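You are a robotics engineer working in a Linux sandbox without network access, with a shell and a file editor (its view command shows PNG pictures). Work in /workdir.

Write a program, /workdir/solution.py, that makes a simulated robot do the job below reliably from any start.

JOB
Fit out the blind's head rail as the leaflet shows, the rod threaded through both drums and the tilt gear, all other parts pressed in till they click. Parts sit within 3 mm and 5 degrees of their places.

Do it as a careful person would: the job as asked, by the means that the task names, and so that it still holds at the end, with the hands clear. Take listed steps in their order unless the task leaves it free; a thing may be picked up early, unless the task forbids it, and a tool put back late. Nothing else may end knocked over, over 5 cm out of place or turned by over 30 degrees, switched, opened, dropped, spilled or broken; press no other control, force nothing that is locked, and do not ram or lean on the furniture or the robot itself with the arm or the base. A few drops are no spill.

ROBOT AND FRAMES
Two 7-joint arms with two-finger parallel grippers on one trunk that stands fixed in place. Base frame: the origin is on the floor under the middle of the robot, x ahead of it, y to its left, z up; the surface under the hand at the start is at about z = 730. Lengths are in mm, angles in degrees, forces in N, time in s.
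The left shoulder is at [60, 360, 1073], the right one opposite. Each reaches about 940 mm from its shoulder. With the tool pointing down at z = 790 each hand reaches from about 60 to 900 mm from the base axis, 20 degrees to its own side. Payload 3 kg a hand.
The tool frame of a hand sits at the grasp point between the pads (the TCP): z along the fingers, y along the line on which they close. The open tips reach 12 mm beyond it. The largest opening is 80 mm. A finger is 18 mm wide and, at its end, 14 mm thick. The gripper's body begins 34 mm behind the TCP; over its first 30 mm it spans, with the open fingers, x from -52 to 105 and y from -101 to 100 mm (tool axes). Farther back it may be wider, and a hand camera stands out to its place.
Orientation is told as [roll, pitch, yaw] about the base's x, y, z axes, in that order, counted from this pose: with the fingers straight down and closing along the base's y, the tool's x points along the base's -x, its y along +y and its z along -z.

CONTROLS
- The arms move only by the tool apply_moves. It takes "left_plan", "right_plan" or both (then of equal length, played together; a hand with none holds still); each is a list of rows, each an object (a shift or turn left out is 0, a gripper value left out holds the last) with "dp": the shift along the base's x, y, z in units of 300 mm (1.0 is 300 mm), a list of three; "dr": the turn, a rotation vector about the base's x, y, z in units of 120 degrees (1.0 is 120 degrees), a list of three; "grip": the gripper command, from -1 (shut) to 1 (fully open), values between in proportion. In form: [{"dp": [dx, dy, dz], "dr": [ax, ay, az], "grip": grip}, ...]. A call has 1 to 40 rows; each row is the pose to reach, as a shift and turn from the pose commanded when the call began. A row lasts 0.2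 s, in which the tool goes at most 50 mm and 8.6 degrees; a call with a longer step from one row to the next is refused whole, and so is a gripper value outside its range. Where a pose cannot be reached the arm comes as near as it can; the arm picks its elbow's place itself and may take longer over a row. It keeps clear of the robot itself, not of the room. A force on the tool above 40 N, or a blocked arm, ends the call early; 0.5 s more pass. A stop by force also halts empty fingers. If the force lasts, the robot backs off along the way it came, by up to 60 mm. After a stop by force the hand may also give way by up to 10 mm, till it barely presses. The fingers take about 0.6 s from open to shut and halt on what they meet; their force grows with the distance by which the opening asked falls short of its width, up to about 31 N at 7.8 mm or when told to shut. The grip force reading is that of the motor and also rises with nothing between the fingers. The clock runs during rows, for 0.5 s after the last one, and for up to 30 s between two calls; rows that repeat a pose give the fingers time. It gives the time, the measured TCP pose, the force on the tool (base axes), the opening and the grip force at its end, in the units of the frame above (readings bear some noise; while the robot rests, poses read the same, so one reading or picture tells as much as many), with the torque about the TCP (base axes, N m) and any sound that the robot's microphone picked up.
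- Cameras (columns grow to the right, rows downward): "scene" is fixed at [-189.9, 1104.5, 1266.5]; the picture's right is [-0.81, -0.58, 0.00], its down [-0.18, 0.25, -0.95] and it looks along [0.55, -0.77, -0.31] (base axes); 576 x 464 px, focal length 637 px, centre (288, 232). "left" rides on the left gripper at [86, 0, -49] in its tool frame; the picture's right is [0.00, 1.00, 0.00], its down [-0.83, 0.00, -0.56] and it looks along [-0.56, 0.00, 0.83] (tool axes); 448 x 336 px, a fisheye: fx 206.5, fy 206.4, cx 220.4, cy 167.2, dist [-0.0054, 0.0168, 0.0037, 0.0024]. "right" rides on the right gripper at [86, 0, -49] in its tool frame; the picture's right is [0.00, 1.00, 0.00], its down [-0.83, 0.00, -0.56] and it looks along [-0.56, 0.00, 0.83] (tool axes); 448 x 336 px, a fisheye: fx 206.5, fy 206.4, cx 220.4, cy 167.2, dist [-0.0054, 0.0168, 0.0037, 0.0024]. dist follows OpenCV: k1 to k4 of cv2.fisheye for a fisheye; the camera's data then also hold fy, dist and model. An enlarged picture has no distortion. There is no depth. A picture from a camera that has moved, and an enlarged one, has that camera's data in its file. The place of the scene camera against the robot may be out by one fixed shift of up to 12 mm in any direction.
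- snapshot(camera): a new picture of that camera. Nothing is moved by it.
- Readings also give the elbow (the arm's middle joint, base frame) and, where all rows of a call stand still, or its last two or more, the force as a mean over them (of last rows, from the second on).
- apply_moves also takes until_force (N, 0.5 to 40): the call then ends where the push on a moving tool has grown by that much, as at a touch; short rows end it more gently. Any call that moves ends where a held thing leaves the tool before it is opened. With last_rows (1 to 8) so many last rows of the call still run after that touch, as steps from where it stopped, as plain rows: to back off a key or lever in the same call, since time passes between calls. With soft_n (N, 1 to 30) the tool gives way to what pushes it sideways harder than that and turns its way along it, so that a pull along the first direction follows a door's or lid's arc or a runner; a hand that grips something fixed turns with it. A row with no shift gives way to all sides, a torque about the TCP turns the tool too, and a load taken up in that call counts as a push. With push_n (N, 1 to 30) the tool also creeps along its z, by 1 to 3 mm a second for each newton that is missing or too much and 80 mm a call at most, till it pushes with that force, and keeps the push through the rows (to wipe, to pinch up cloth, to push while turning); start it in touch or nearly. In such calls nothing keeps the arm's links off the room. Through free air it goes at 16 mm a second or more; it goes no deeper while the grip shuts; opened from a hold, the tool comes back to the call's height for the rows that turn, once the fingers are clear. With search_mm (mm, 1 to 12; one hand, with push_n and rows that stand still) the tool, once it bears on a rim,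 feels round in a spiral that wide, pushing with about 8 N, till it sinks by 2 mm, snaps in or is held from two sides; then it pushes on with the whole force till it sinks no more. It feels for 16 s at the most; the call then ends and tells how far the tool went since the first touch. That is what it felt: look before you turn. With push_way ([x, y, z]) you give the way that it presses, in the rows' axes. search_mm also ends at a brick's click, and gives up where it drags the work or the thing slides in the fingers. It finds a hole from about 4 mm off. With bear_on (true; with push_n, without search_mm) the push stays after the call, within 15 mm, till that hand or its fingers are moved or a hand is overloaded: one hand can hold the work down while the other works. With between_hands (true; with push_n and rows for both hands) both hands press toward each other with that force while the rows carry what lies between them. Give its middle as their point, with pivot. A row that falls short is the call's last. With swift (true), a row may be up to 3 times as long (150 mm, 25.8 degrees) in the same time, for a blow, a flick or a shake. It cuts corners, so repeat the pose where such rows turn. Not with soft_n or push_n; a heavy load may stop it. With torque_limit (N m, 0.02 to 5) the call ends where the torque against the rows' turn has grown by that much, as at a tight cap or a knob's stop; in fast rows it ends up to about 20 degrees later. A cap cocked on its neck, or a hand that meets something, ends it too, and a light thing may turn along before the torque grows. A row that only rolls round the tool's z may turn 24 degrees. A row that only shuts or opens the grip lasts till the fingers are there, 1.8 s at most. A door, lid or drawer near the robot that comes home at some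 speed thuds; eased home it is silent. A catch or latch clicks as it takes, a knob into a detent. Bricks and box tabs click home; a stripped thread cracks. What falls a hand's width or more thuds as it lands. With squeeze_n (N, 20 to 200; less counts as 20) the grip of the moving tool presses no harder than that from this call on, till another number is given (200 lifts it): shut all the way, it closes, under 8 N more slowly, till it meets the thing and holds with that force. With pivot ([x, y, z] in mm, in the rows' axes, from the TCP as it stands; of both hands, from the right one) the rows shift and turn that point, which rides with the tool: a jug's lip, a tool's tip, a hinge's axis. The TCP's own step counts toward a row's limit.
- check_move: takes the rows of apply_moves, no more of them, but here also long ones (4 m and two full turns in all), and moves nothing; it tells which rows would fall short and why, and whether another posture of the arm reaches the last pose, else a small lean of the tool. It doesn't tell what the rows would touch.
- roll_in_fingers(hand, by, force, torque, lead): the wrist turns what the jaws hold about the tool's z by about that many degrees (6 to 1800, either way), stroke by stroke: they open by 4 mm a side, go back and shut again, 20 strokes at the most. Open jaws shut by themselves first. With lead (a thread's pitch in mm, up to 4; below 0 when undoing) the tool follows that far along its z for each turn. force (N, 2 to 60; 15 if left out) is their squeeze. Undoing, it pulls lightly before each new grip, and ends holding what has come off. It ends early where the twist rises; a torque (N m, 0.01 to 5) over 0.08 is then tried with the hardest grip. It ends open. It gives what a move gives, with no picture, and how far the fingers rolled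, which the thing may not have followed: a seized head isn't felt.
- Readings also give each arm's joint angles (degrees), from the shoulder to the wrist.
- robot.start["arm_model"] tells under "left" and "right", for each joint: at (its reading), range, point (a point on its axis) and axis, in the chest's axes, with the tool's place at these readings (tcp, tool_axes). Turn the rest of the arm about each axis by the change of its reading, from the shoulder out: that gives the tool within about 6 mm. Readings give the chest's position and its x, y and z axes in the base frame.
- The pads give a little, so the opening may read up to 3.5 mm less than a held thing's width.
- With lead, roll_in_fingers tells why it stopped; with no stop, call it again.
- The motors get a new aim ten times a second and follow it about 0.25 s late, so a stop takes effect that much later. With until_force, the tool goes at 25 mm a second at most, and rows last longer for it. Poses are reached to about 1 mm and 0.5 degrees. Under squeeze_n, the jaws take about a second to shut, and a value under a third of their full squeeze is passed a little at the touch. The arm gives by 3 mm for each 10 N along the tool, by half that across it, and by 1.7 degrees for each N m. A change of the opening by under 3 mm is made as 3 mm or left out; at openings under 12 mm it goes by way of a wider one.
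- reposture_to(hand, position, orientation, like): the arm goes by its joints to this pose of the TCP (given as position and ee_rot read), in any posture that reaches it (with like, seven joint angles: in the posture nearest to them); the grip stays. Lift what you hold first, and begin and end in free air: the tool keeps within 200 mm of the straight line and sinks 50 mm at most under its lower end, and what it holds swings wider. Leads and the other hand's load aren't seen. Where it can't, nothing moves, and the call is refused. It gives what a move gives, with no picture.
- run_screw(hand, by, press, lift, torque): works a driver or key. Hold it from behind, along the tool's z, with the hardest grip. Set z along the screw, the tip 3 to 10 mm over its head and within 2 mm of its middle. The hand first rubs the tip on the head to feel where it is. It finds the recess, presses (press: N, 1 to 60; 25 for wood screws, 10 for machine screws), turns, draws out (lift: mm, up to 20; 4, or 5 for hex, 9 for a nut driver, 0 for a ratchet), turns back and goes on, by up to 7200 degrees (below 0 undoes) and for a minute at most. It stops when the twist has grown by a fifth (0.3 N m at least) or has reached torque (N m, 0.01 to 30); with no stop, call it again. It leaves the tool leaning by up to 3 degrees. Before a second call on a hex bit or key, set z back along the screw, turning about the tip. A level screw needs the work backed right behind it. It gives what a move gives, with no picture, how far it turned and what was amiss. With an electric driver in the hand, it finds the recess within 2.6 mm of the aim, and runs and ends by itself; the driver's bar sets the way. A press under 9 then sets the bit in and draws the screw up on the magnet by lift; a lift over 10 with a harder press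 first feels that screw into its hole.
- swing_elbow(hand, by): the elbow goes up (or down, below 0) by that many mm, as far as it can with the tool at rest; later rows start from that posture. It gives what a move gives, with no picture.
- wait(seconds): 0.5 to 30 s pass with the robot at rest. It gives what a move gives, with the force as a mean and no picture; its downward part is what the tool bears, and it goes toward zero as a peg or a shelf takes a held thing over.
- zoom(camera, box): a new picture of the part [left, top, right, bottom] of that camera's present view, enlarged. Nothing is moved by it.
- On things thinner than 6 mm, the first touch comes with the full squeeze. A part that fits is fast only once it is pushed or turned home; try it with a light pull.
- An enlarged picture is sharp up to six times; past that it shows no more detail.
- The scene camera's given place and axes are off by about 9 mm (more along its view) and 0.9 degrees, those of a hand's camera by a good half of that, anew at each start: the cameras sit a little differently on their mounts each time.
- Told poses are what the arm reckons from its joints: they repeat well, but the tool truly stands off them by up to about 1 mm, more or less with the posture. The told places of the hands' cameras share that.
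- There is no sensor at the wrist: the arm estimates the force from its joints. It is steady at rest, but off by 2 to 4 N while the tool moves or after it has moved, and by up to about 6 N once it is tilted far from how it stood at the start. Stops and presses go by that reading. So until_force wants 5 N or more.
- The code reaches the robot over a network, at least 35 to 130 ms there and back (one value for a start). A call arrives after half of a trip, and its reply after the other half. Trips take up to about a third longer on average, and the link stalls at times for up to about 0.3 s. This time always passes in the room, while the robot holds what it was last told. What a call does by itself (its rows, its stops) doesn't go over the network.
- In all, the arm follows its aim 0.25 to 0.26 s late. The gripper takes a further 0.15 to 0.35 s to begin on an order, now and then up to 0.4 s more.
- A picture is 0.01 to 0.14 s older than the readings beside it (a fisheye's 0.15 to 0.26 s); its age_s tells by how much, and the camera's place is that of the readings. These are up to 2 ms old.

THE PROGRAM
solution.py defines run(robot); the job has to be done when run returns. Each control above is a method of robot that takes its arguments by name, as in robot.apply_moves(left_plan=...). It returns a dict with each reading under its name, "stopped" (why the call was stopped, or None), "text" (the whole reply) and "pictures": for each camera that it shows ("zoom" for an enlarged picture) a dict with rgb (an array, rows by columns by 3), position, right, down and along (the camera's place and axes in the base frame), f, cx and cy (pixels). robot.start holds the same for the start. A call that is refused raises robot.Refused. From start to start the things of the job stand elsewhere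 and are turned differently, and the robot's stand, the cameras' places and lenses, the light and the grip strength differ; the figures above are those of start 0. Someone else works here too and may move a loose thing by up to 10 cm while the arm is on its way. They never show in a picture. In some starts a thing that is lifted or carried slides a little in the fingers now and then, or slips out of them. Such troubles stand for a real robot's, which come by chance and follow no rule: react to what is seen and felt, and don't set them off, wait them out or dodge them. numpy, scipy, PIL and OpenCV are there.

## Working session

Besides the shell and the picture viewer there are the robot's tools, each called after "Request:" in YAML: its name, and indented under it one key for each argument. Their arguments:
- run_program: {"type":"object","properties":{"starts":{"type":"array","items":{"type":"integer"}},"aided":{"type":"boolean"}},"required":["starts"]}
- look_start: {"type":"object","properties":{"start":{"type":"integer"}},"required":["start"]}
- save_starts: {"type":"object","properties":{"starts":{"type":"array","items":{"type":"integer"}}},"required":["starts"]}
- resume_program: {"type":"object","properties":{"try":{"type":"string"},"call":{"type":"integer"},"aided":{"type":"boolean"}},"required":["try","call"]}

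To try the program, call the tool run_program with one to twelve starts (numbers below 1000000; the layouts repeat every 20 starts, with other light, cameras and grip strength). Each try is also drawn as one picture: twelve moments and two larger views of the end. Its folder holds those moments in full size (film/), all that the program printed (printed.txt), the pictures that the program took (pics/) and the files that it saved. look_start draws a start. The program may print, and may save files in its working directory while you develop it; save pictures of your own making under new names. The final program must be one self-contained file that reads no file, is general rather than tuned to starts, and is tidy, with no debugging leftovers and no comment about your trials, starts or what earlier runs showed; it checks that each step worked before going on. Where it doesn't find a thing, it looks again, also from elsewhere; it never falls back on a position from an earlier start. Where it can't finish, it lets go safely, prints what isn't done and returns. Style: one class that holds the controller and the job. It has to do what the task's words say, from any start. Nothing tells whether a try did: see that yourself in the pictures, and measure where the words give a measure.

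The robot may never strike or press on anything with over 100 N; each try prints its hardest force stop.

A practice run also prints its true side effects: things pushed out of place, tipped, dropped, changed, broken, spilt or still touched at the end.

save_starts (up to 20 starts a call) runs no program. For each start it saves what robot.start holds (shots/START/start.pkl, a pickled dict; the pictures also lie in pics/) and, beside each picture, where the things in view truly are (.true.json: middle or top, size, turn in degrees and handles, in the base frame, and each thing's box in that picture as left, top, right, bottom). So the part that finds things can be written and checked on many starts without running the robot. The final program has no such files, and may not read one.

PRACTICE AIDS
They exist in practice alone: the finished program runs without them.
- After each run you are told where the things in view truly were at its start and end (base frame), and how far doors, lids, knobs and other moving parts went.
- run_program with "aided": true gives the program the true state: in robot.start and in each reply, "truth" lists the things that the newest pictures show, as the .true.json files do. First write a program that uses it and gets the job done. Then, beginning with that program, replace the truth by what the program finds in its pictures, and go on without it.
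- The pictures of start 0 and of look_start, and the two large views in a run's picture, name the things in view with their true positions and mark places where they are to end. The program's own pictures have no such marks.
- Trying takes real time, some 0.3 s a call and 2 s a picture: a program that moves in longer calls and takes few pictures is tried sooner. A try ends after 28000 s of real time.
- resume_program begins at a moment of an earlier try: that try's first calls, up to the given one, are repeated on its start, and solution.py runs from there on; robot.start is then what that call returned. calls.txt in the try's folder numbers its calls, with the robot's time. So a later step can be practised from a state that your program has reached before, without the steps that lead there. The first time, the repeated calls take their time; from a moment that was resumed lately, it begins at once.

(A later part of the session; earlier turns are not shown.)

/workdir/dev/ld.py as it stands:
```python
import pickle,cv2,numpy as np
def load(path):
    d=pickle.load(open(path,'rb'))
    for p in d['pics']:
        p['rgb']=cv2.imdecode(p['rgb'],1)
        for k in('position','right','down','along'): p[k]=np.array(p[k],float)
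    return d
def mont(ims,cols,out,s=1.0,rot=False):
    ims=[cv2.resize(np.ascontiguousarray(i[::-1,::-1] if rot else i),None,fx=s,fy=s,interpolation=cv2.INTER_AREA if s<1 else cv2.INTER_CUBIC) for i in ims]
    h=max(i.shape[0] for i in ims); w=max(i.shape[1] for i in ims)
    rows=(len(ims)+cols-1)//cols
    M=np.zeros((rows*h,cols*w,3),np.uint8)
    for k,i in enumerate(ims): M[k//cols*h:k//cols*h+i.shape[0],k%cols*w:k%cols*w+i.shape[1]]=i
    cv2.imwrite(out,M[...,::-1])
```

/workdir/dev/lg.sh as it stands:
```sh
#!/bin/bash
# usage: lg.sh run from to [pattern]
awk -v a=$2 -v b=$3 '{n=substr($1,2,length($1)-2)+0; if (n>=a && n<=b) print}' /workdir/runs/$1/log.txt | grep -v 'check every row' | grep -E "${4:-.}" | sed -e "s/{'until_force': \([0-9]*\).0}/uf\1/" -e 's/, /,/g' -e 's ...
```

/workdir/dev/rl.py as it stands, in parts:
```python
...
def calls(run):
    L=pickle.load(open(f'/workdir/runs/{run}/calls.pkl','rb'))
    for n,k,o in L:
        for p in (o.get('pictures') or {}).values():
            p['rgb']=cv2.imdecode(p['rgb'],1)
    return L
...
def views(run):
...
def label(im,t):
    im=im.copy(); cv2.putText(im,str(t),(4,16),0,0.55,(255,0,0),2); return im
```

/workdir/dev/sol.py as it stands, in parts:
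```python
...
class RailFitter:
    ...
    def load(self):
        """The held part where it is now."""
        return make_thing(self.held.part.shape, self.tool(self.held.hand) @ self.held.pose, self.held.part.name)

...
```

```bash
cd /workdir; python3 - <<'EOF'
import sys; sys.path.insert(0,'dev')
import pickle
L=pickle.load(open('runs/011_start2/calls.pkl','rb'))
for i in (234,92,59): print(i,L[i][2]['text'],'\n')
EOF
W=170 dev/lg.sh 011_start1 0 999 'STEP|PRINT|misfit|in hand|FOUND (lock|cradle|rod)|push_home|real|confirm' | head -60; W=260 dev/lg.sh 011_start1 48 60
```

```text
234 t: 486.2
left_position: [312.9, -44.3, 899.1]
left_ee_rot: [0.1, -5.1, 0.3]
left_wrist_force: [0.3, -1.6, 0.0]
left_wrist_torque: [0.03, 0.21, -0.02]
left_opening: 79.6
left_grip_force: 0.0
left_joint angles: [2.1, 7.6, 55.3, 142.9, -20.5, 31.7, 74.7]
left_elbow: [145.9, 288.9, 1380.1]
left hand out of reach, approached as far as the arm can: row 14 (row 14: the arm would meet the other arm; short by 32.0 mm and 0.0 degrees)
right_position: [339.9, -324.3, 826.9]
right_ee_rot: [-0.2, -0.2, 90.0]
right_wrist_force: [-0.4, 0.6, 0.1]
right_wrist_torque: [-0.14, 0.01, 0.07]
right_opening: 5.8
right_grip_force: 33.3
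right_joint angles: [122.2, 69.0, -84.0, 168.8, 91.9, 68.3, -135.9]
right_elbow: [-29.0, -63.9, 1178.0]
left joints allow a turn about the tool's z of: [150.0, -40.0]
chest position: [0.2, 0.2, 1073.0]
chest axes: [[1.0, -0.0002, 0.0], [0.0002, 1.0, -0.0001], [0.0, 0.0001, 1.0]]
stops so far: 1, the hardest at 40 N 

92 t: 212.0
left_position: [340.0, 263.8, 800.9]
left_ee_rot: [0.0, 2.0, -89.9]
left_wrist_force: [1.1, -0.8, -1.3]
left_wrist_torque: [-0.03, 0.09, 0.01]
left_opening: 49.3
left_grip_force: 33.0
left_joint angles: [-75.1, -16.5, 113.1, 167.3, 62.2, 15.4, -112.7]
left_elbow: [101.9, 223.9, 1366.9]
right_position: [350.0, -449.5, 1050.6]
right_ee_rot: [0.0, 0.1, 0.1]
right_wrist_force: [-1.7, 0.5, 0.9]
right_wrist_torque: [-0.17, -0.26, -0.06]
right_opening: 36.7
right_grip_force: 0.0
right_joint angles: [5.4, -47.8, -21.5, 160.8, -17.3, 66.1, -2.4]
right_elbow: [-119.0, -407.0, 1342.0]
left joints allow a turn about the tool's z of: [150.0, -240.0]
chest position: [0.1, 0.4, 1073.0]
chest axes: [[1.0, -0.0001, 0.0001], [0.0001, 1.0, -0.0003], [-0.0001, 0.0003, 1.0]]
heard: snap
stops so far: 1, the hardest at 40 N
stopped in row 14 (left hand): the force on the tool passed its limit at 40 N (the readings are from after the stop); the commanded pose is now the measured one 

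59 t: 154.3
left_position: [349.8, 520.1, 1050.0]
left_ee_rot: [-0.1, 0.2, 0.2]
left_wrist_force: [0.1, -1.3, 0.5]
left_wrist_torque: [-0.02, 0.18, 0.07]
left_opening: 79.9
left_grip_force: 0.0
left_joint angles: [-54.8, -42.0, 24.6, 156.9, 18.1, 63.8, -44.0]
left_elbow: [-1.9, 213.1, 1358.0]
right_position: [339.9, -127.7, 773.1]
right_ee_rot: [0.0, -0.2, 0.0]
right_wrist_force: [-0.7, -0.8, -0.6]
right_wrist_torque: [0.04, -0.21, 0.03]
right_opening: 28.9
right_grip_force: 32.7
right_joint angles: [37.7, 15.3, 0.9, 160.2, -5.0, 4.4, 43.5]
right_elbow: [187.9, -259.7, 1356.0]
right joints allow a turn about the tool's z of: [130.0, -300.0]
chest position: [-0.0, 0.2, 1073.0]
chest axes: [[1.0, 0.0, 0.0001], [0.0, 1.0, 0.0], [-0.0001, 0.0, 1.0]]
heard: snap
stopped in row 15 (right hand): the force on the tool changed by as much as was asked; the commanded pose now lies on the row's line, as far along as the tool got 

[23] STEP lock -175
[70] FOUND rod [589.87,16.55,773.3] [-0.06,-0.0,-0.06] 0
[70] FOUND lock [415.42,-217.2,756.0] [-0.0,0.0,30.63] 0.87
[70] FOUND cradle [478.08,110.79,769.25] [0.0,0.0,170.55] 0.84
[70] FOUND cradle [764.53,126.39,763.49] [34.81,-13.17,-85.65] 0.62
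[75] confirm -> None 0.4s
[78] PRINT cord lock: the fingers did not get hold of the lock
[125] FOUND rod [589.43,15.59,773.08] [-0.14,-0.0,-0.1] 0
[125] FOUND lock [422.66,-167.09,756.0] [-0.0,0.0,28.09] 0.81
[125] FOUND cradle [478.08,110.73,769.25] [-0.0,-0.0,-9.49] 0.85
[125] FOUND cradle [764.41,126.31,764.04] [34.86,-13.29,-85.61] 0.62
[129] confirm -> None 0.2s
[134] in hand lock moved by <[0.3,1.1,0.1] [-0.1,-1.2,0.1]>
[142] misfit -> 0.22 0.2s
[142] STEP gear 180
[146] confirm -> None 0.2s
[151] in hand gear moved by <[-0.8,0.0,-0.0] [0.0,-0.6,-0.1]>
[159] misfit -> 0.09 0.2s
[159] STEP plug 219
[162] confirm -> None 0.3s
[167] in hand plug moved by <[-0.9,0.5,-1.2] [1.1,0.1,-0.4]>
[175] misfit -> 0.25 0.4s
[175] STEP cradle 95
[178] confirm RAISED the cradle is no longer where it was found
[178] PRINT drum cradle: the cradle is no longer where it was found
[201] FOUND rod [589.11,16.03,775.03] [-0.25,0.0,-0.15] 0
[201] FOUND cradle [478.26,110.58,769.25] [-0.0,0.0,170.52] 0.84
[201] FOUND cradle [760.57,1.08,760.09] [20.71,-34.23,-91.92] 0.65
[205] confirm -> None 0.5s
[210] in hand cradle moved by <[0.5,-0.6,0.9] [-0.1,0.5,-0.2]>
[218] misfit -> 0.24 0.6s
[218] STEP cradle -95
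[221] confirm RAISED the cradle is no longer where it was found
[221] PRINT drum cradle: the cradle is no longer where it was found
[242] FOUND rod [589.26,17.67,773.8] [-0.08,-0.0,-0.11] 0
[242] FOUND cradle [758.18,-31.9,761.35] [22.17,-32.97,-91.48] 0.71
[246] confirm RAISED the cradle is no longer where it was found
[246] PRINT drum cradle: the cradle is no longer where it was found
[261] FOUND rod [589.75,15.62,774.08] [-0.17,-0.0,-0.06] 0
[261] FOUND cradle [749.65,138.25,784.51] [17.4,-37.99,-93.11] 0.66
[265] confirm RAISED the cradle is no longer where it was found
[265] PRINT drum cradle: the cradle is no longer where it was found
[305] FOUND rod [589.11,16.24,775.43] [-0.22,0.0,-0.11] 0
[305] FOUND cradle [761.95,97.88,766.38] [-3.23,-50.12,-96.16] 0.64
[309] confirm RAISED the cradle is no longer where it was found
[309] PRINT drum cradle: the cradle is no longer where it was found
[342] FOUND rod [589.98,15.21,773.71] [-0.14,-0.0,-0.15] 0
[342] FOUND cradle [540.97,440.35,760.55] [-22.24,-26.49,-78.2] 0.78
[346] confirm -> None 0.5s
[351] in hand cradle moved by <[0.0,0.9,0.8] [0.1,-0.1,-0.3]>
[359] misfit -> 0.16 0.5s
[359] STEP drum 95
[363] confirm -> None 0.5s
[368] in hand drum moved by <[0.4,-1.3,0.2] [-0.1,0.2,-0.2]>
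[376] misfit -> 0.13 1.0s
[376] STEP drum -95
[381] confirm -> None 0.4s
[386] in hand drum moved by <[-2.3,0.0,0.9] [-0.0,0.1,0.2]>
[394] misfit -> 0.21 0.6s
[394] STEP rod 0
[48] best_fit -> (<[772.9,175.1,745.1] [1.9,9.2,172.9]>,0.30) 1.0s
[48] best_fit -> (<[749.4,137.7,773.7] [77.7,62.3,53.1]>,0.43) 1.3s
[48] best_fit -> (<[778.1,177.2,745.4] [16.5,-37.9,-92.9]>,0.56) 3.4s
[48] identify cradle [750.17,148.88,758.0] -> (<[778.1,177.2,745.4] [16.5,-37.9,-92.9]>,0.56) 9.9s
[48] best_fit -> (<[578.7,-325.1,747.7] [-0.9,-0.1,-0.1]>,0.97) 0.3s
[48] identify plug [585.17,-336.12,758.0] -> (<[578.7,-325.1,747.7] [-0.9,-0.1,-0.1]>,0.97) 0.6s
[48] best_fit -> (<[483.6,603.5,748.8] [3.0,-2.4,161.8]>,0.28) 0.3s
[48] best_fit -> (<[508.7,599.4,770.6] [-123.1,3.5,130.1]>,0.32) 0.4s
[48] best_fit -> (<[469.8,583.4,752.5] [44.7,-0.2,-6.7]>,0.49) 1.1s
[48] identify plug [480.17,583.88,758.0] -> (<[469.8,583.4,752.5] [44.7,-0.2,-6.7]>,0.49) 3.6s
[48] best_fit -> (<[267.8,-478.2,747.2] [-1.7,0.1,90.4]>,0.21) 0.3s
[48] best_fit -> (<[266.5,-478.7,797.2] [127.3,-125.7,2.4]>,0.22) 0.5s
[48] best_fit -> (<[270.2,-491.8,755.3] [2.4,42.4,92.5]>,0.49) 1.0s
[48] identify plug [255.17,-451.12,758.0] -> (<[270.2,-491.8,755.3] [2.4,42.4,92.5]>,0.49) 5.3s
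[48] best_fit -> (<[581.1,356.9,743.9] [0.4,0.0,-0.3]>,0.93) 1.1s
[48] identify plug [585.17,363.88,758.0] -> (<[581.1,356.9,743.9] [0.4,0.0,-0.3]>,0.93) 1.8s
[49] t164.1 L n4 p[491.6,373.8,1024.8] r[0.0,14.4,-0.3] F[-1.3,-0.7,0.5] o80.0 
[49] t164.1 R n4 p[491.6,-26.2,1024.5] r[0.3,14.2,0.3] F[0.2,-2.1,-0.6] o80.0 
[52] best_fit -> (<[435.6,613.3,768.0] [-4.7,-2.3,156.6]>,0.19) 0.4s
[52] best_fit -> (<[499.2,585.7,782.2] [50.8,-98.3,-93.9]>,0.21) 0.5s
[52] best_fit -> (<[482.9,608.7,784.9] [6.8,-16.4,1.0]>,0.30) 1.3s
[52] best_fit -> (<[479.2,572.8,797.4] [-16.9,120.2,116.6]>,0.35) 5.6s
[52] identify cradle [465.17,583.88,758.0] -> (<[479.2,572.8,797.4] [-16.9,120.2,116.6]>,0.35) 25.7s
[54] best_fit -> (<[731.9,38.3,776.5] [4.2,-1.8,3.8]>,0.28) 1.4s
[54] best_fit -> (<[764.9,39.4,826.0] [-121.7,-130.5,-6.2]>,0.36) 1.8s
[54] best_fit -> (<[727.0,37.9,794.0] [36.0,-30.5,-87.3]>,0.44) 3.8s
[54] best_fit -> (<[743.3,26.8,777.1] [-12.4,-76.5,-101.5]>,0.52) 14.4s
[54] identify cradle [740.17,53.88,758.0] -> (<[743.3,26.8,777.1] [-12.4,-76.5,-101.5]>,0.52) 54.6s
[56] best_fit -> (<[767.0,-93.0,738.2] [-4.7,7.8,172.3]>,0.36) 1.4s
[56] best_fit -> (<[745.5,-87.7,757.1] [3.1,92.4,-10.5]>,0.39) 2.0s
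[56] best_fit -> (<[751.8,-38.4,765.5] [28.7,-40.9,-90.3]>,0.57) 3.8s
[56] best_fit -> (<[748.5,-71.4,768.3] [-38.9,-97.5,-102.6]>,0.60) 14.0s
[56] identify cradle [735.17,-61.12,758.0] -> (<[751.8,-38.4,765.5] [28.7,-40.9,-90.3]>,0.57) 63.2s
[58] best_fit -> (<[732.1,117.2,774.9] [6.5,9.8,4.5]>,0.25) 0.7s
[58] best_fit -> (<[732.7,115.2,790.4] [66.2,91.7,86.0]>,0.29) 1.3s
[58] best_fit -> (<[733.9,83.5,789.6] [27.8,-41.1,-90.5]>,0.52) 3.5s
[58] best_fit -> (<[736.2,126.4,789.0] [80.0,24.8,-47.0]>,0.51) 13.7s
[58] identify cradle [745.17,93.88,758.0] -> (<[733.9,83.5,789.6] [27.8,-41.1,-90.5]>,0.52) 54.1s
[60] best_fit -> (<[770.5,-5.1,786.7] [0.2,-7.1,93.8]>,0.32) 1.5s
[60] best_fit -> (<[772.3,-6.7,811.5] [-175.8,2.2,-15.8]>,0.32) 2.2s
[60] best_fit -> (<[779.8,-4.1,786.4] [31.7,-23.0,-84.2]>,0.45) 3.3s
[60] best_fit -> (<[731.3,-7.7,834.5] [154.0,-9.3,69.4]>,0.50) 14.4s
[60] identify cradle [740.17,-21.12,758.0] -> (<[731.3,-7.7,834.5] [154.0,-9.3,69.4]>,0.50) 57.8s
```

```bash
cd /workdir; python3 - <<'EOF'
import sys; sys.path.insert(0,'dev')
import pickle
L=pickle.load(open('runs/011_start2/calls.pkl','rb'))
am=L[0][2]['arm_model']
for h in am: print(h,[j['range'] for j in am[h]['joints']] if 'joints' in am[h] else am[h])
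last={}
for i,(n,k,o) in enumerate(L[:200]):
    if n=='apply_moves':
        for h in ('left','right'):
            if h+'_plan' in k and len(k[h+'_plan'])>7 and 'until_force' not in k: print(i,h[0],[round(x) for x in o[h+'_position']],[round(x) for x in o[h+'_ee_rot']],[round(x) for x in o[h+'_joint angles']],[round(x) for x in o[h+'_elbow']])
EOF
W=170 dev/lg.sh 011_start1 24 48 'leaflet|identify cradle'; W=250 dev/lg.sh 011_start1 74 78;  W=220 dev/lg.sh 011_start1 394 440 | grep -v best_fit
```

```text
left {'at': [7.11, 4.3, 4.92, 114.98, -0.44, 60.68, 12.21], 'range': [[-164.0, 164.0], [-99.0, 99.0], [-164.0, 164.0], [6.0, 174.0], [-164.0, 164.0], [-33.0, 179.0], [-209.0, 119.0]], 'point': [[60.0, 360.0, 0.0], [60.0, 360.0, 0.0], [83.5, 357.1, 315.1], [164.0, 339.9, 308.9], [530.9, 261.0, 193.2], [530.9, 261.0, 193.2], [617.0, 242.4, 86.3]], 'axis': [[0.0, 0.0, -1.0], [0.1238, 0.9923, 0.0], [-0.0745, 0.0093, -0.9972], [0.2082, 0.9781, -0.0064], [-0.8526, 0.1847, 0.4889], [0.2118, 0.9773, 0.0002], [-0.001, 0.0, 1.0]], 'slides': [False, False, False, False, False, False, False], 'tcp': [617.1, 242.4, -13.7], 'tool_axes': [[-1.0, 0.0004, -0.001], [0.0004, 1.0, 0.0], [0.001, 0.0, -1.0]]}
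right {'at': [1.07, -2.62, -0.26, 128.51, -0.05, 54.12, 0.77], 'range': [[-164.0, 164.0], [-99.0, 99.0], [-164.0, 164.0], [6.0, 174.0], [-164.0, 164.0], [-33.0, 179.0], [-209.0, 119.0]], 'point': [[60.0, -360.0, 0.0], [60.0, -360.0, 0.0], [45.6, -360.3, 315.7], [128.0, -359.1, 319.4], [487.4, -354.0, 161.2], [487.4, -354.0, 161.2], [575.4, -352.7, 54.2]], 'axis': [[0.0, 0.0, 1.0], [-0.0187, 0.9998, 0.0], [-0.0457, -0.0009, 0.999], [-0.0142, 0.9999, 0.0002], [0.8101, 0.0116, -0.5862], [-0.0148, 0.9999, -0.0006], [-0.0001, -0.0006, -1.0]], 'slides': [False, False, False, False, False, False, False], 'tcp': [575.4, -352.8, -45.8], 'tool_axes': [[-1.0, -0.0012, 0.0001], [-0.0012, 1.0, -0.0006], [-0.0001, -0.0006, -1.0]]}
6 r [350, -450, 1049] [0, 0, 0] [-6, -46, -10, 162, -8, 64, -10] [-109, -356, 1352]
7 l [369, 141, 884] [0, 32, -36] [19, 8, 17, 137, -2, 67, 2] [171, 298, 1374]
9 l [316, 150, 887] [0, 4, 35] [22, -15, 20, 167, 20, 30, 58] [41, 338, 1398]
11 l [302, 189, 882] [0, -4, -36] [-4, -30, 55, 174, 51, 30, -33] [-52, 285, 1371]
13 l [352, 184, 887] [0, 4, -125] [-5, -18, 43, 166, 16, 28, -103] [27, 301, 1393]
15 l [350, 520, 1050] [0, 0, 0] [-54, -42, 24, 157, 18, 64, -44] [-3, 213, 1358]
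16 r [366, -48, 883] [0, 32, 46] [23, 18, 23, 125, -6, 71, 5] [202, -264, 1351]
18 r [316, -66, 888] [0, 4, -25] [26, -6, 23, 157, 13, 30, 63] [84, -312, 1395]
20 r [309, -106, 882] [0, -4, 45] [33, -11, 15, 166, 8, 21, -5] [63, -333, 1398]
22 r [357, -94, 888] [0, 4, 136] [37, -4, 6, 156, -8, 28, -86] [101, -319, 1394]
24 l [491, 185, 1057] [0, 20, 0] [-59, -9, 76, 120, 14, 82, 11] [115, 295, 1388]
24 r [494, -215, 1057] [0, 20, 0] [18, -3, -1, 122, 5, 81, 14] [123, -342, 1393]
46 l [349, 520, 1050] [0, 0, 0] [-55, -42, 25, 157, 18, 64, -44] [-2, 213, 1358]
48 r [372, -337, 830] [0, 0, 84] [17, -4, -14, 171, -6, 13, -76] [121, -363, 1394]
53 r [340, -128, 839] [0, 0, 0] [35, 0, 5, 163, 0, 17, 39] [124, -307, 1389]
63 r [350, -450, 1051] [0, 0, 0] [5, -48, -22, 161, -17, 66, -2] [-119, -407, 1342]
65 l [607, 248, 830] [0, 0, 0] [-30, 32, 41, 123, -36, 36, 36] [279, 426, 1306]
70 l [340, 228, 859] [0, 0, 0] [-22, -19, 60, 170, 41, 26, -2] [27, 269, 1385]
81 l [528, 256, 854] [0, 0, -90] [-98, -31, 115, 138, 48, 39, -110] [160, 180, 1327]
86 l [339, 266, 869] [0, 0, -90] [-34, -34, 69, 171, 57, 38, -109] [-22, 213, 1353]
102 l [345, 142, 842] [0, 0, 0] [-44, -38, 95, 158, 68, 41, -9] [-27, 163, 1318]
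114 l [350, 520, 1050] [0, 0, 0] [-63, -44, 32, 156, 24, 66, -49] [19, 188, 1348]
116 r [467, 103, 829] [0, 0, 167] [53, 32, -4, 112, 4, 36, -121] [208, -175, 1298]
132 r [448, -218, 830] [0, 0, 0] [53, 9, -30, 153, 15, 19, 9] [166, -287, 1373]
137 r [339, 142, 838] [0, 0, -180] [55, 25, 6, 122, -4, 33, -116] [173, -183, 1323]
155 r [448, -303, 830] [0, 0, -180] [16, 5, -7, 158, 2, 17, -173] [170, -339, 1380]
160 r [339, -49, 837] [0, 0, -180] [39, 7, 8, 153, -3, 20, -130] [146, -275, 1376]
170 r [512, -83, 879] [0, -4, 0] [54, 15, -21, 134, 7, 29, 27] [175, -253, 1359]
173 r [540, -109, 836] [0, 0, 90] [32, 22, -5, 129, 3, 29, -65] [226, -262, 1337]
179 r [339, -324, 827] [0, 0, 90] [120, 39, -89, 169, 78, 40, -133] [31, -146, 1318]
180 l [312, -68, 893] [0, -5, 0] [-37, -53, 98, 135, 64, 55, 19] [-99, 140, 1255]
182 l [350, 520, 1049] [0, 0, 0] [-53, -42, 24, 157, 17, 63, -43] [-6, 216, 1359]
183 r [541, -109, 830] [0, 0, 90] [94, 53, -67, 124, 66, 53, -103] [117, -84, 1238]
189 l [491, 185, 1057] [0, 20, 0] [-56, -7, 73, 120, 12, 82, 12] [117, 304, 1390]
189 r [494, -215, 1057] [0, 20, 0] [99, 54, -103, 118, 45, 102, -21] [102, -107, 1275]
196 l [350, 520, 1050] [0, 0, 0] [-54, -42, 24, 157, 17, 64, -43] [-4, 216, 1359]
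[26] leaflet_from -> (<[756.9,88.6,730.0] [-0.0,0.0,-2.5]>,1.65) 2.5s
[43] identify cradle [475.17,108.88,758.0] -> (<[478.0,110.8,747.3] [0.1,0.2,170.5]>,0.84) 2.0s
[43] identify cradle [585.17,-336.12,758.0] -> (<[576.0,-318.8,769.9] [91.7,15.0,13.8]>,0.34) 5.5s
[44] identify cradle [480.17,583.88,758.0] -> (<[454.5,618.2,763.1] [44.7,-0.6,-3.5]>,0.43) 5.6s
[46] identify cradle [755.17,233.88,758.0] -> (<[782.8,247.1,742.2] [23.3,-28.9,-90.5]>,0.59) 11.4s
[46] identify cradle [255.17,-456.12,758.0] -> (<[254.1,-477.6,765.2] [25.6,27.9,-6.8]>,0.34) 6.5s
[48] identify cradle [750.17,148.88,758.0] -> (<[778.1,177.2,745.4] [16.5,-37.9,-92.9]>,0.56) 9.9s
[74] t464.0 R n10 p[415.9,-217.5,829.8] r[0.1,0.0,30.8] F[0.3,-1.7,-0.8] o43.9 
[75] best_fit -> (<[416.1,-216.3,747.7] [0.0,-0.2,30.5]>,0.83) 0.1s
[75] confirm -> None 0.4s
[76] t468.1 R n5 p[415.3,-216.7,776.1] r[0.2,0.1,30.3] F[0.8,-1.2,1.5] o43.9 uf12 stopped in row 5 (right hand): the force on the tool changed by as much as was asked; the commanded pose now lies on the row's line,as far along as t 
[77] t469.1 R n2 p[415.3,-216.7,776.1] r[0.1,0.1,30.3] F[1.2,-0.9,0.6] o43.9 
[78] t471.0 R n6 p[415.0,-216.4,830.6] r[0.1,0.1,30.3] F[-1.9,0.2,-0.5] o43.9 
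[78] PRINT cord lock: the fingers did not get hold of the lock
[78] recover -> None 0.0s
[394] register -> <[-0.6,-0.5,-0.7] [0.0,-0.1,0.1]> 0.3s
[394] misfit -> 0.21 0.6s
[394] STEP rod 0
[395] t2198.8 R n6 p[562.4,14.7,880.2] r[0.2,-3.6,-0.1] F[0.7,-0.7,-0.6] o79.8 
[398] t2202.4 R n13 p[589.3,-11.4,837.5] r[-0.1,0.0,89.9] F[0.1,-2.0,-0.8] o30.1 
[399] rod_end -> -3.50 0.0s
[399] rod_end -> 5.00 0.0s
[400] t2215.2 R n2 p[591.2,-10.5,832.2] r[-0.1,0.0,89.8] F[-0.1,-1.5,-1.2] o30.1 
[401] t2218.6 R n5 p[591.4,-10.9,778.5] r[0.2,0.7,89.3] F[-0.5,0.5,-2.1] o30.1 uf12 
[402] t2220.1 R n2 p[591.2,-10.8,778.4] r[0.2,0.7,89.5] F[-1.3,0.4,-1.7] o5.8 
[403] t2221.4 R n3 p[591.6,-11.1,831.8] r[0.2,0.7,89.3] F[0.2,-2.1,-1.5] o5.8 
[403] pick_rod -> None 11.8s
[404] t2224.4 R n12 p[389.9,-223.4,827.1] r[-0.1,0.2,90.0] F[-0.5,-1.8,-0.5] o5.8 
[405] t2228.5 L n14 p[358.3,-17.8,879.1] r[0.2,-5.9,-0.2] F[-0.3,-1.2,2.9] o56.9 
[407] register -> <[-2.0,-3.2,-2.1] [-0.3,0.0,0.2]> 0.6s
[407] register -> <[0.9,2.4,-0.4] [0.1,-0.1,-0.0]> 0.4s
[407] rod_end -> -0.50 0.0s
[407] sight_rod -> 45.11 2.0s
[408] t2233.0 R n2 p[392.2,-225.7,808.8] r[-0.1,0.3,90.0] F[-0.8,-0.9,-1.1] o5.8 uf12 
[409] t2234.1 L n2 p[358.4,-17.8,880.2] r[-0.1,-5.5,-0.1] F[-0.5,-2.0,1.7] o56.9 
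[410] t2235.9 R n2 p[391.2,-225.4,791.0] r[-0.2,0.4,90.4] F[1.4,-0.9,-1.5] o5.8 uf12 
[412] register -> <[-1.8,-0.8,-0.0] [-0.0,0.0,0.2]> 0.4s
[412] register -> <[0.4,1.8,-0.1] [0.0,-0.1,-0.1]> 0.4s
[412] rod_end -> -1.50 0.0s
[412] sight_rod -> 7.05 1.9s
[413] t2238.9 R n2 p[391.2,-225.4,791.1] r[-0.2,0.4,90.4] F[1.4,-0.9,-1.5] o5.8 uf12 
[415] register -> <[-1.8,-0.8,-0.0] [-0.0,-0.0,0.2]> 0.5s
[415] register -> <[0.6,2.0,-0.2] [0.1,-0.1,-0.1]> 0.5s
[415] rod_end -> -1.50 0.0s
[415] sight_rod -> 7.46 2.0s
[416] t2242.1 R n2 p[391.2,-225.4,791.1] r[-0.2,0.4,90.4] F[1.4,-0.9,-1.5] o5.8 uf12 
[418] register -> <[-1.8,-0.8,-0.0] [-0.0,-0.0,0.1]> 0.4s
[418] register -> <[0.6,1.7,-0.1] [0.0,-0.1,-0.1]> 0.5s
[418] rod_end -> -1.00 0.0s
[418] sight_rod -> 7.57 2.0s
[419] t2245.2 R n2 p[391.2,-225.4,791.1] r[-0.2,0.4,90.4] F[1.3,-0.9,-1.5] o5.8 uf12 
[421] register -> <[-1.8,-0.8,-0.0] [-0.0,0.0,0.2]> 0.6s
[421] register -> <[0.6,1.9,-0.1] [0.0,-0.1,-0.1]> 0.4s
[421] rod_end -> -1.00 0.0s
[421] sight_rod -> 7.53 2.0s
[422] t2248.3 R n2 p[391.2,-225.4,791.1] r[-0.2,0.4,90.4] F[1.3,-0.9,-1.5] o5.8 uf12 
[423] t2249.8 R n40 p[392.1,-210.4,790.2] r[-0.2,0.4,90.4] F[0.1,-0.8,-1.7] o5.8 uf12 
[424] t2251.7 L n6 p[358.0,172.4,878.9] r[0.1,-5.8,0.3] F[0.0,-0.6,1.3] o56.9 
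[425] t2259.6 R n5 p[390.9,-33.4,784.2] r[-0.2,0.4,90.4] F[1.0,-0.8,-2.8] o5.8 uf12 
[427] register -> <[-0.9,-1.3,-0.3] [-0.0,0.0,0.2]> 0.7s
[427] register -> <[0.6,2.2,-0.4] [0.1,-0.1,-0.1]> 0.4s
[427] rod_end -> -1.00 0.0s
[427] sight_rod -> 1.70 2.1s
[428] t2263.0 R n2 p[392.6,-33.7,785.0] r[0.3,0.6,90.0] F[1.5,-0.7,-2.1] o5.8 uf12 
[430] register -> <[-1.1,-2.0,-0.4] [-0.0,0.0,0.1]> 0.5s
[430] register -> <[0.7,2.1,-0.4] [0.1,-0.1,-0.1]> 0.4s
[430] rod_end -> -0.50 0.0s
[430] sight_rod -> 1.58 1.9s
[431] t2266.2 R n2 p[391.8,-34.0,784.0] r[0.1,0.1,90.0] F[-1.0,-2.0,-1.1] o5.8 uf12 
[433] register -> <[-1.1,-1.6,-0.1] [-0.0,0.0,0.2]> 0.6s
[433] register -> <[0.4,2.2,-0.3] [0.1,-0.1,-0.1]> 0.6s
[433] rod_end -> 0.00 0.0s
[433] sight_rod -> 0.69 2.1s
[434] t2269.7 R n2 p[391.8,-34.1,783.9] r[0.0,0.1,90.0] F[-0.8,-1.8,-1.1] o5.8 uf12 
[435] t2271.4 R n10 p[391.4,-20.3,783.6] r[-0.1,0.2,90.4] F[2.4,0.2,-2.4] o5.8 uf12 
[436] t2274.1 L n10 p[349.1,520.5,1050.1] r[0.0,-0.3,-0.1] F[-0.5,-1.0,2.6] o56.9 
[437] t2275.5 R n2 p[391.5,-20.4,783.6] r[-0.1,0.2,90.4] F[0.2,-0.6,-1.6] o14.8 
[438] t2280.8 R n4 p[391.9,-130.8,784.3] r[-0.1,0.2,90.4] F[0.8,-0.8,-0.8] o14.8 uf12 
[439] t2282.1 R n2 p[391.9,-130.7,784.3] r[-0.1,0.2,90.4] F[0.9,-0.8,-0.5] o0.0 
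[440] t2285.1 R n29 p[391.5,-80.0,785.4] r[-0.1,0.1,90.5] F[-0.1,-0.9,1.2] o0.0 uf12 stopped in row 12 (right hand): the force on the tool changed by as much as was asked; the commanded pose now lies on the row's line,as
[440] PRINT tilt rod: the rod has slipped out of the fingers
```

```bash
cd /workdir; cat > dev/t9.py <<'EOF'
from rl import *
V,st,L=views('011_start1')
print([i for i in V if V[i].kind=='snapshot'][:12],[i for i in V if 394<i<440])
mont([label(V[i].rgb,i) for i in (25,26,50,51)],2,'dev/out/a.png',1.6)
EOF
python3 dev/t9.py
```

```text
[2, 3, 4, 5, 25, 26, 50, 51, 62, 63, 80, 81] [396, 397, 399, 406, 407, 411, 412, 414, 415, 417, 418, 420, 421, 426, 427, 429, 430, 432, 433]
```

View /workdir/dev/out/a.png

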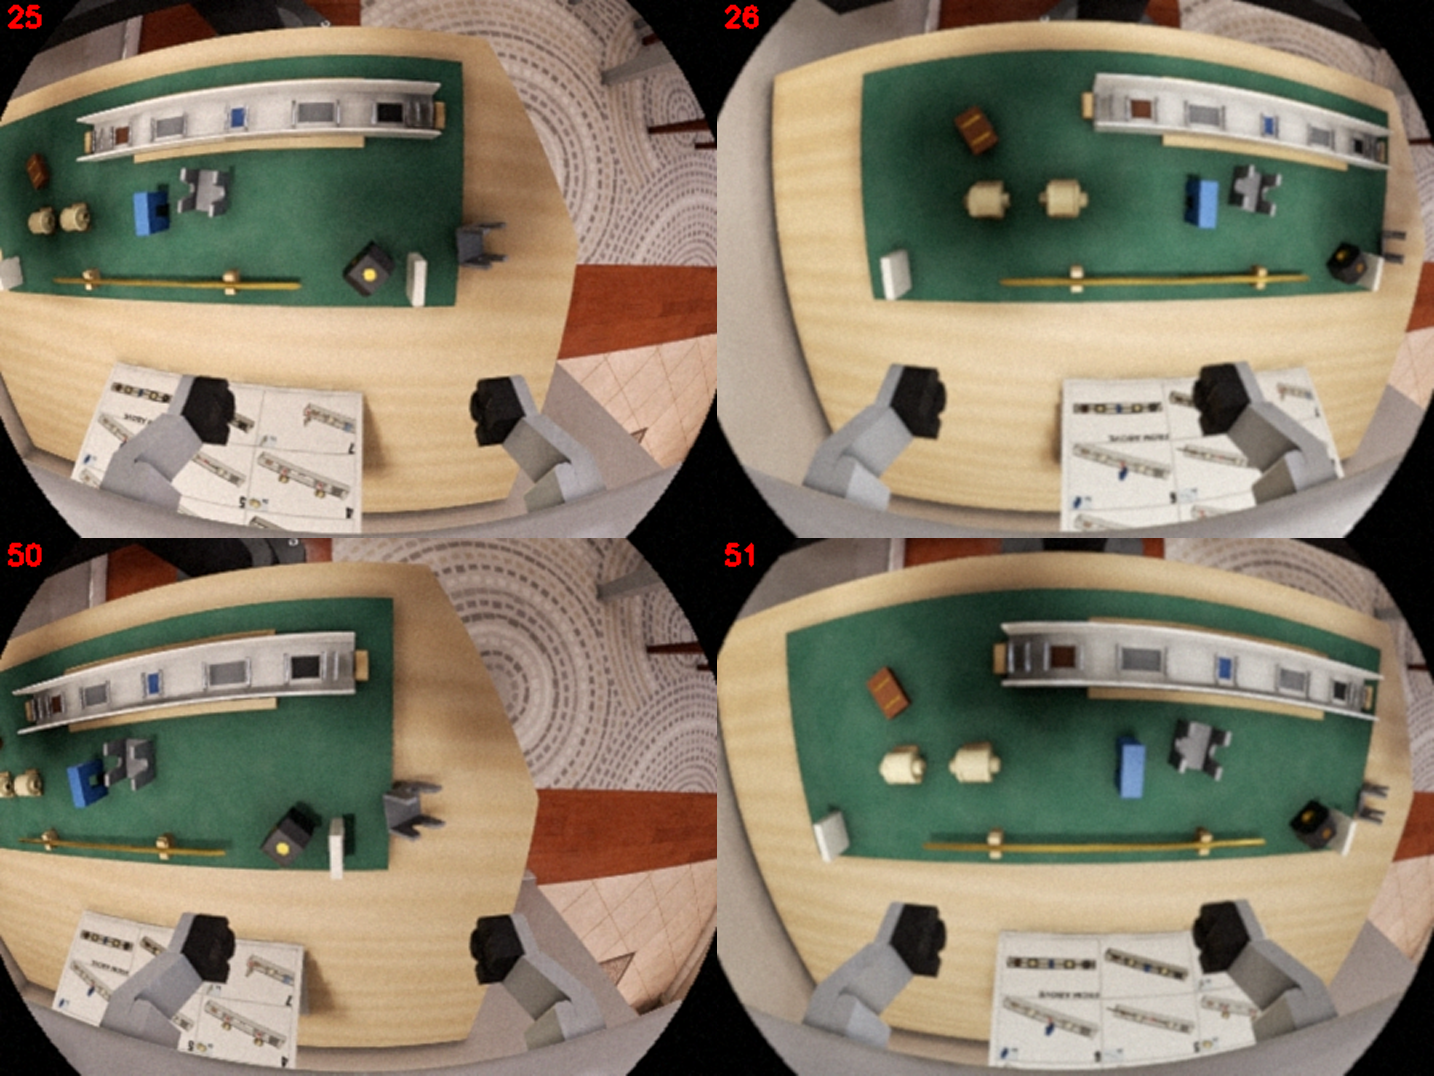

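```bash
cd /workdir; cat > dev/t9.py <<'EOF'
from rl import *
V,st,L=views('011_start1')
for i in (408,410,413,416,428): print(i,[(np.round(np.array(r['dp'])*300,1).tolist(),np.round(np.array(r['dr'])*120,2).tolist()) for r in L[i][1]['right_plan']], L[i][2]['text'].split('\n')[-1])
mont([label(V[i].rgb,i) for i in (397,399,406,407,411,412,432,433)],4,'dev/out/a.png')
EOF
python3 dev/t9.py; ls runs/011_start1/film
```

```text
408 [([1.9, -1.6, -18.3], [-0.43, -0.02, 0.17]), ([1.9, -1.6, -18.3], [-0.43, -0.02, 0.17])] chest axes: [[1.0, 0.0, 0.0], [0.0, 1.0, 0.0], [0.0, 0.0, 1.0]]
410 [([-0.5, 0.2, -25.4], [-0.03, 0.08, 0.17]), ([-0.5, 0.2, -25.4], [-0.03, 0.08, 0.17])] chest axes: [[1.0, 0.0, 0.0], [0.0, 1.0, 0.0], [0.0, 0.0, 1.0]]
413 [([0.8, 0.6, -7.0], [0.05, 0.18, -0.24]), ([0.8, 0.6, -7.0], [0.05, 0.18, -0.24])] chest axes: [[1.0, 0.0, 0.0], [0.0, 1.0, 0.0], [0.0, 0.0, 1.0]]
416 [([1.0, 1.3, -6.9], [-0.08, 0.18, -0.24]), ([1.0, 1.3, -6.9], [-0.08, 0.18, -0.24])] chest axes: [[1.0, 0.0, 0.0], [0.0, 1.0, 0.0], [0.0, 0.0, 1.0]]
428 [([0.7, -0.5, -0.1], [0.05, 0.17, -0.24]), ([0.7, -0.5, -0.1], [0.05, 0.17, -0.24])] chest axes: [[1.0, 0.0, 0.0], [0.0, 1.0, 0.0], [0.0, 0.0, 1.0]]
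00_0s.png
01_41s.png
02_78s.png
03_164s.png
04_347s.png
05_461s.png
06_710s.png
07_944s.png
08_1339s.png
09_1859s.png
10_2094s.png
11_2424s.png
```

View /workdir/dev/out/a.png

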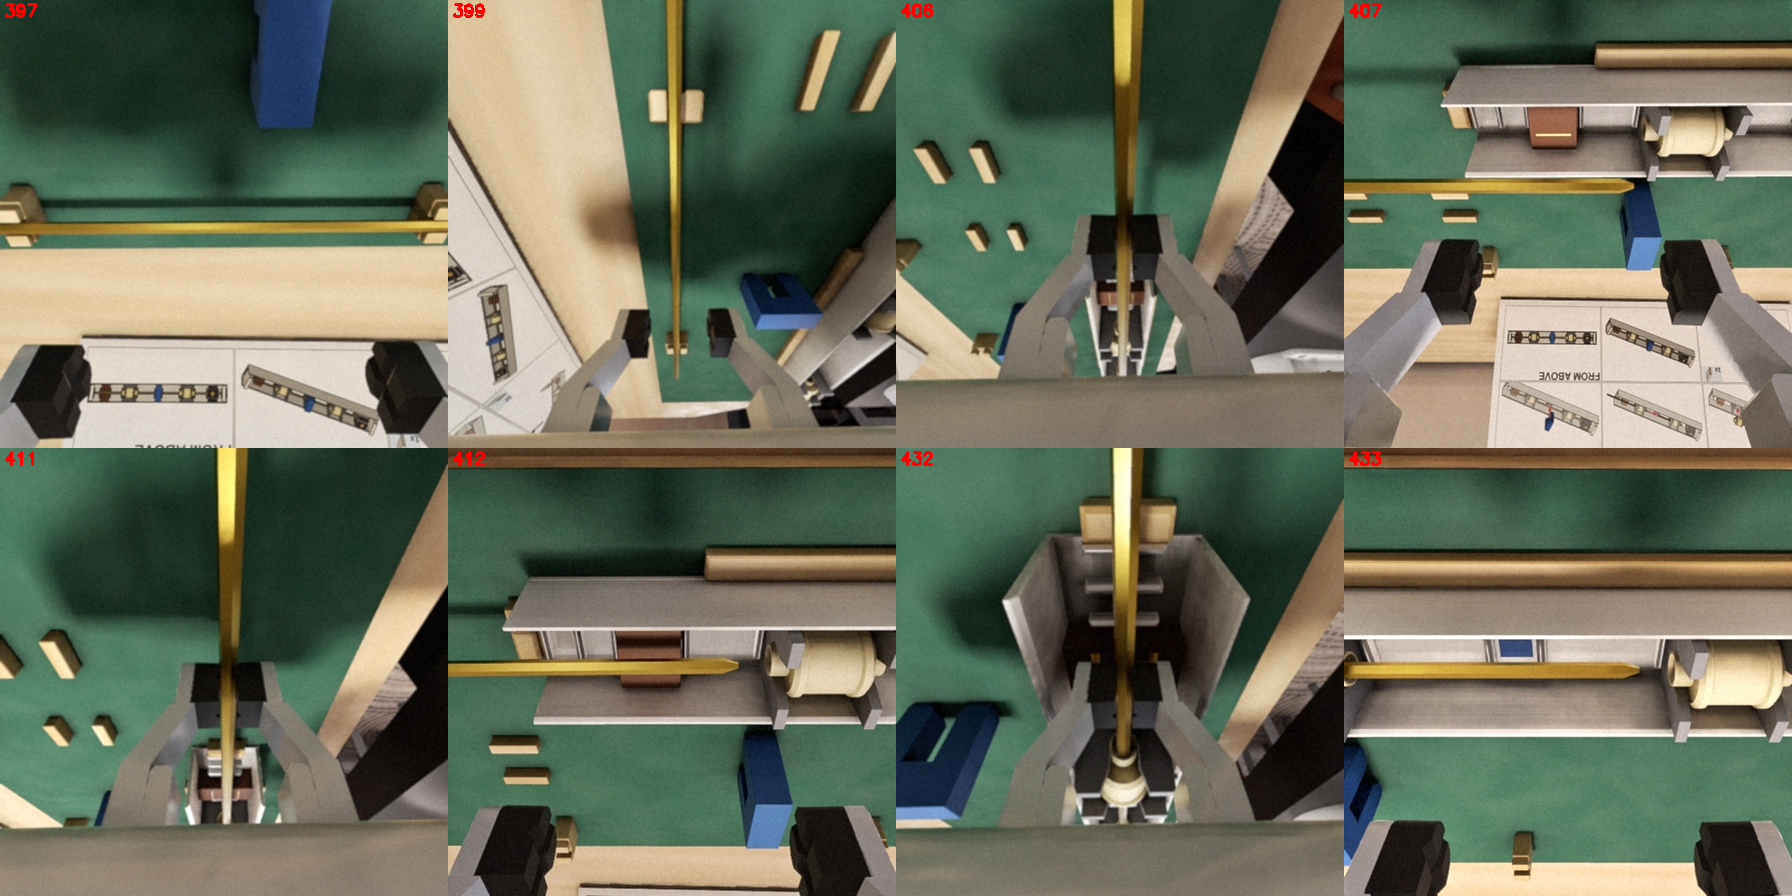

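```bash
cd /workdir; python3 - <<'EOF'
import pickle
L=pickle.load(open('runs/011_start1/calls.pkl','rb'))
for i in (405,410,413,423,425): print(i,[l for l in L[i][2]['text'].split('\n') if 'reach' in l or 'elbow' in l or 'right_joint' in l])
print(L[410][2].keys())
for r in ('011_start1','011_start2'):
    L=pickle.load(open(f'runs/{r}/calls.pkl','rb'))
    print(r,[(i,[l for l in o['text'].split('\n') if l.startswith('heard')]) for i,(n,k,o) in enumerate(L) if 'heard' in o.get('text','')])
    print([(i,o['text'][:300]) for i,(n,k,o) in enumerate(L) if n=='check_move' and 'every row' not in o['text']][:3])
EOF
ls dev/out | head -50
```

```text
405 ['left_elbow: [-34.1, 148.0, 1303.0]', 'right_joint angles: [-88.6, -5.7, 116.2, 163.0, 20.6, 15.4, -82.2]', 'right_elbow: [131.9, -290.0, 1383.9]']
410 ['left_elbow: [-29.0, 151.9, 1308.0]', 'right_joint angles: [-128.8, -12.1, 158.1, 161.0, 27.3, 8.8, -87.7]', 'right_elbow: [172.1, -269.1, 1365.9]', 'right hand out of reach, approached as far as the arm can: row 1 (row 1: the arm would meet the other arm; short by 7.0 mm and 0.0 degrees)']
413 ['left_elbow: [-29.0, 151.9, 1308.0]', 'right_joint angles: [-128.8, -12.1, 158.1, 161.0, 27.2, 8.8, -87.7]', 'right_elbow: [172.1, -269.1, 1365.9]', 'right hand out of reach, approached as far as the arm can: row 1 (row 1: the arm would meet the other arm; short by 7.0 mm and 0.0 degrees)']
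423 ['left_elbow: [-29.0, 151.9, 1308.0]', 'right_joint angles: [-134.0, -12.2, 163.7, 160.3, 20.1, 8.6, -80.3]', 'right_elbow: [176.7, -273.0, 1364.9]', 'right hand out of reach, approached as far as the arm can: row 4 (row 4: the arm would meet the other arm; short by 4.0 mm and 0.0 degrees)']
425 ['left_elbow: [-28.0, 210.9, 1350.1]', 'right_joint angles: [-108.8, -23.6, 158.1, 141.4, 26.5, 18.6, -64.8]', 'right_elbow: [153.0, -184.1, 1332.1]']
dict_keys(['stopped', 'text', 't', 'left_position', 'left_ee_rot', 'left_wrist_force', 'left_wrist_torque', 'left_opening', 'left_grip_force', 'left_joint angles', 'left_elbow', 'right_position', 'right_ee_rot', 'right_wrist_force', 'right_wrist_torque', 'right_opening', 'right_grip_force', 'right_joint angles', 'right_elbow', 'right hand out of reach, approached as far as the arm can', "right joints allow a turn about the tool's z of", 'chest position', 'chest axes', 'pictures'])
011_start1 [(139, ['heard: snap']), (156, ['heard: snap']), (172, ['heard: snap']), (215, ['heard: snap']), (356, ['heard: snap'])]
[(72, 'right hand would fall short: row 9, 10 (row 9: joint 7 at its end (1 is at the shoulder); short by 7.0 mm and 49.0 degrees; another posture of the arm reaches the last pose)'), (360, 'left hand would fall short: row 6, 7, 8, 9 (row 6: joint 7 at its end (1 is at the shoulder); short by 8.0 mm and 69.0 degrees; another posture of the arm reaches the last pose)'), (378, 'right hand would fall short: row 9, 10 (row 9: joint 7 at its end (1 is at the shoulder); short by 11.0 mm and 64.0 degrees; another posture of the arm reaches the last pose)')]
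011_start2 [(59, ['heard: snap']), (76, ['heard: snap']), (92, ['heard: snap']), (108, ['heard: snap']), (127, ['heard: snap'])]
[(112, 'left hand would fall short: row 8, 9 (row 8: joint 7 at its end (1 is at the shoulder); short by 11.0 mm and 67.0 degrees; another posture of the arm reaches the last pose)'), (113, 'left hand would fall short: row 8, 9 (row 8: joint 7 at its end (1 is at the shoulder); short by 10.0 mm and 66.0 degrees; another posture of the arm reaches the last pose)'), (147, 'right hand would fall short: row 6, 7, 8, 9 (row 6: joint 7 at its end (1 is at the shoulder); short by 24.0 mm and 87.0 degrees; another posture of the arm reaches the last pose)')]
a.png
b.png
cal.pkl
p1.txt
p2.txt
```

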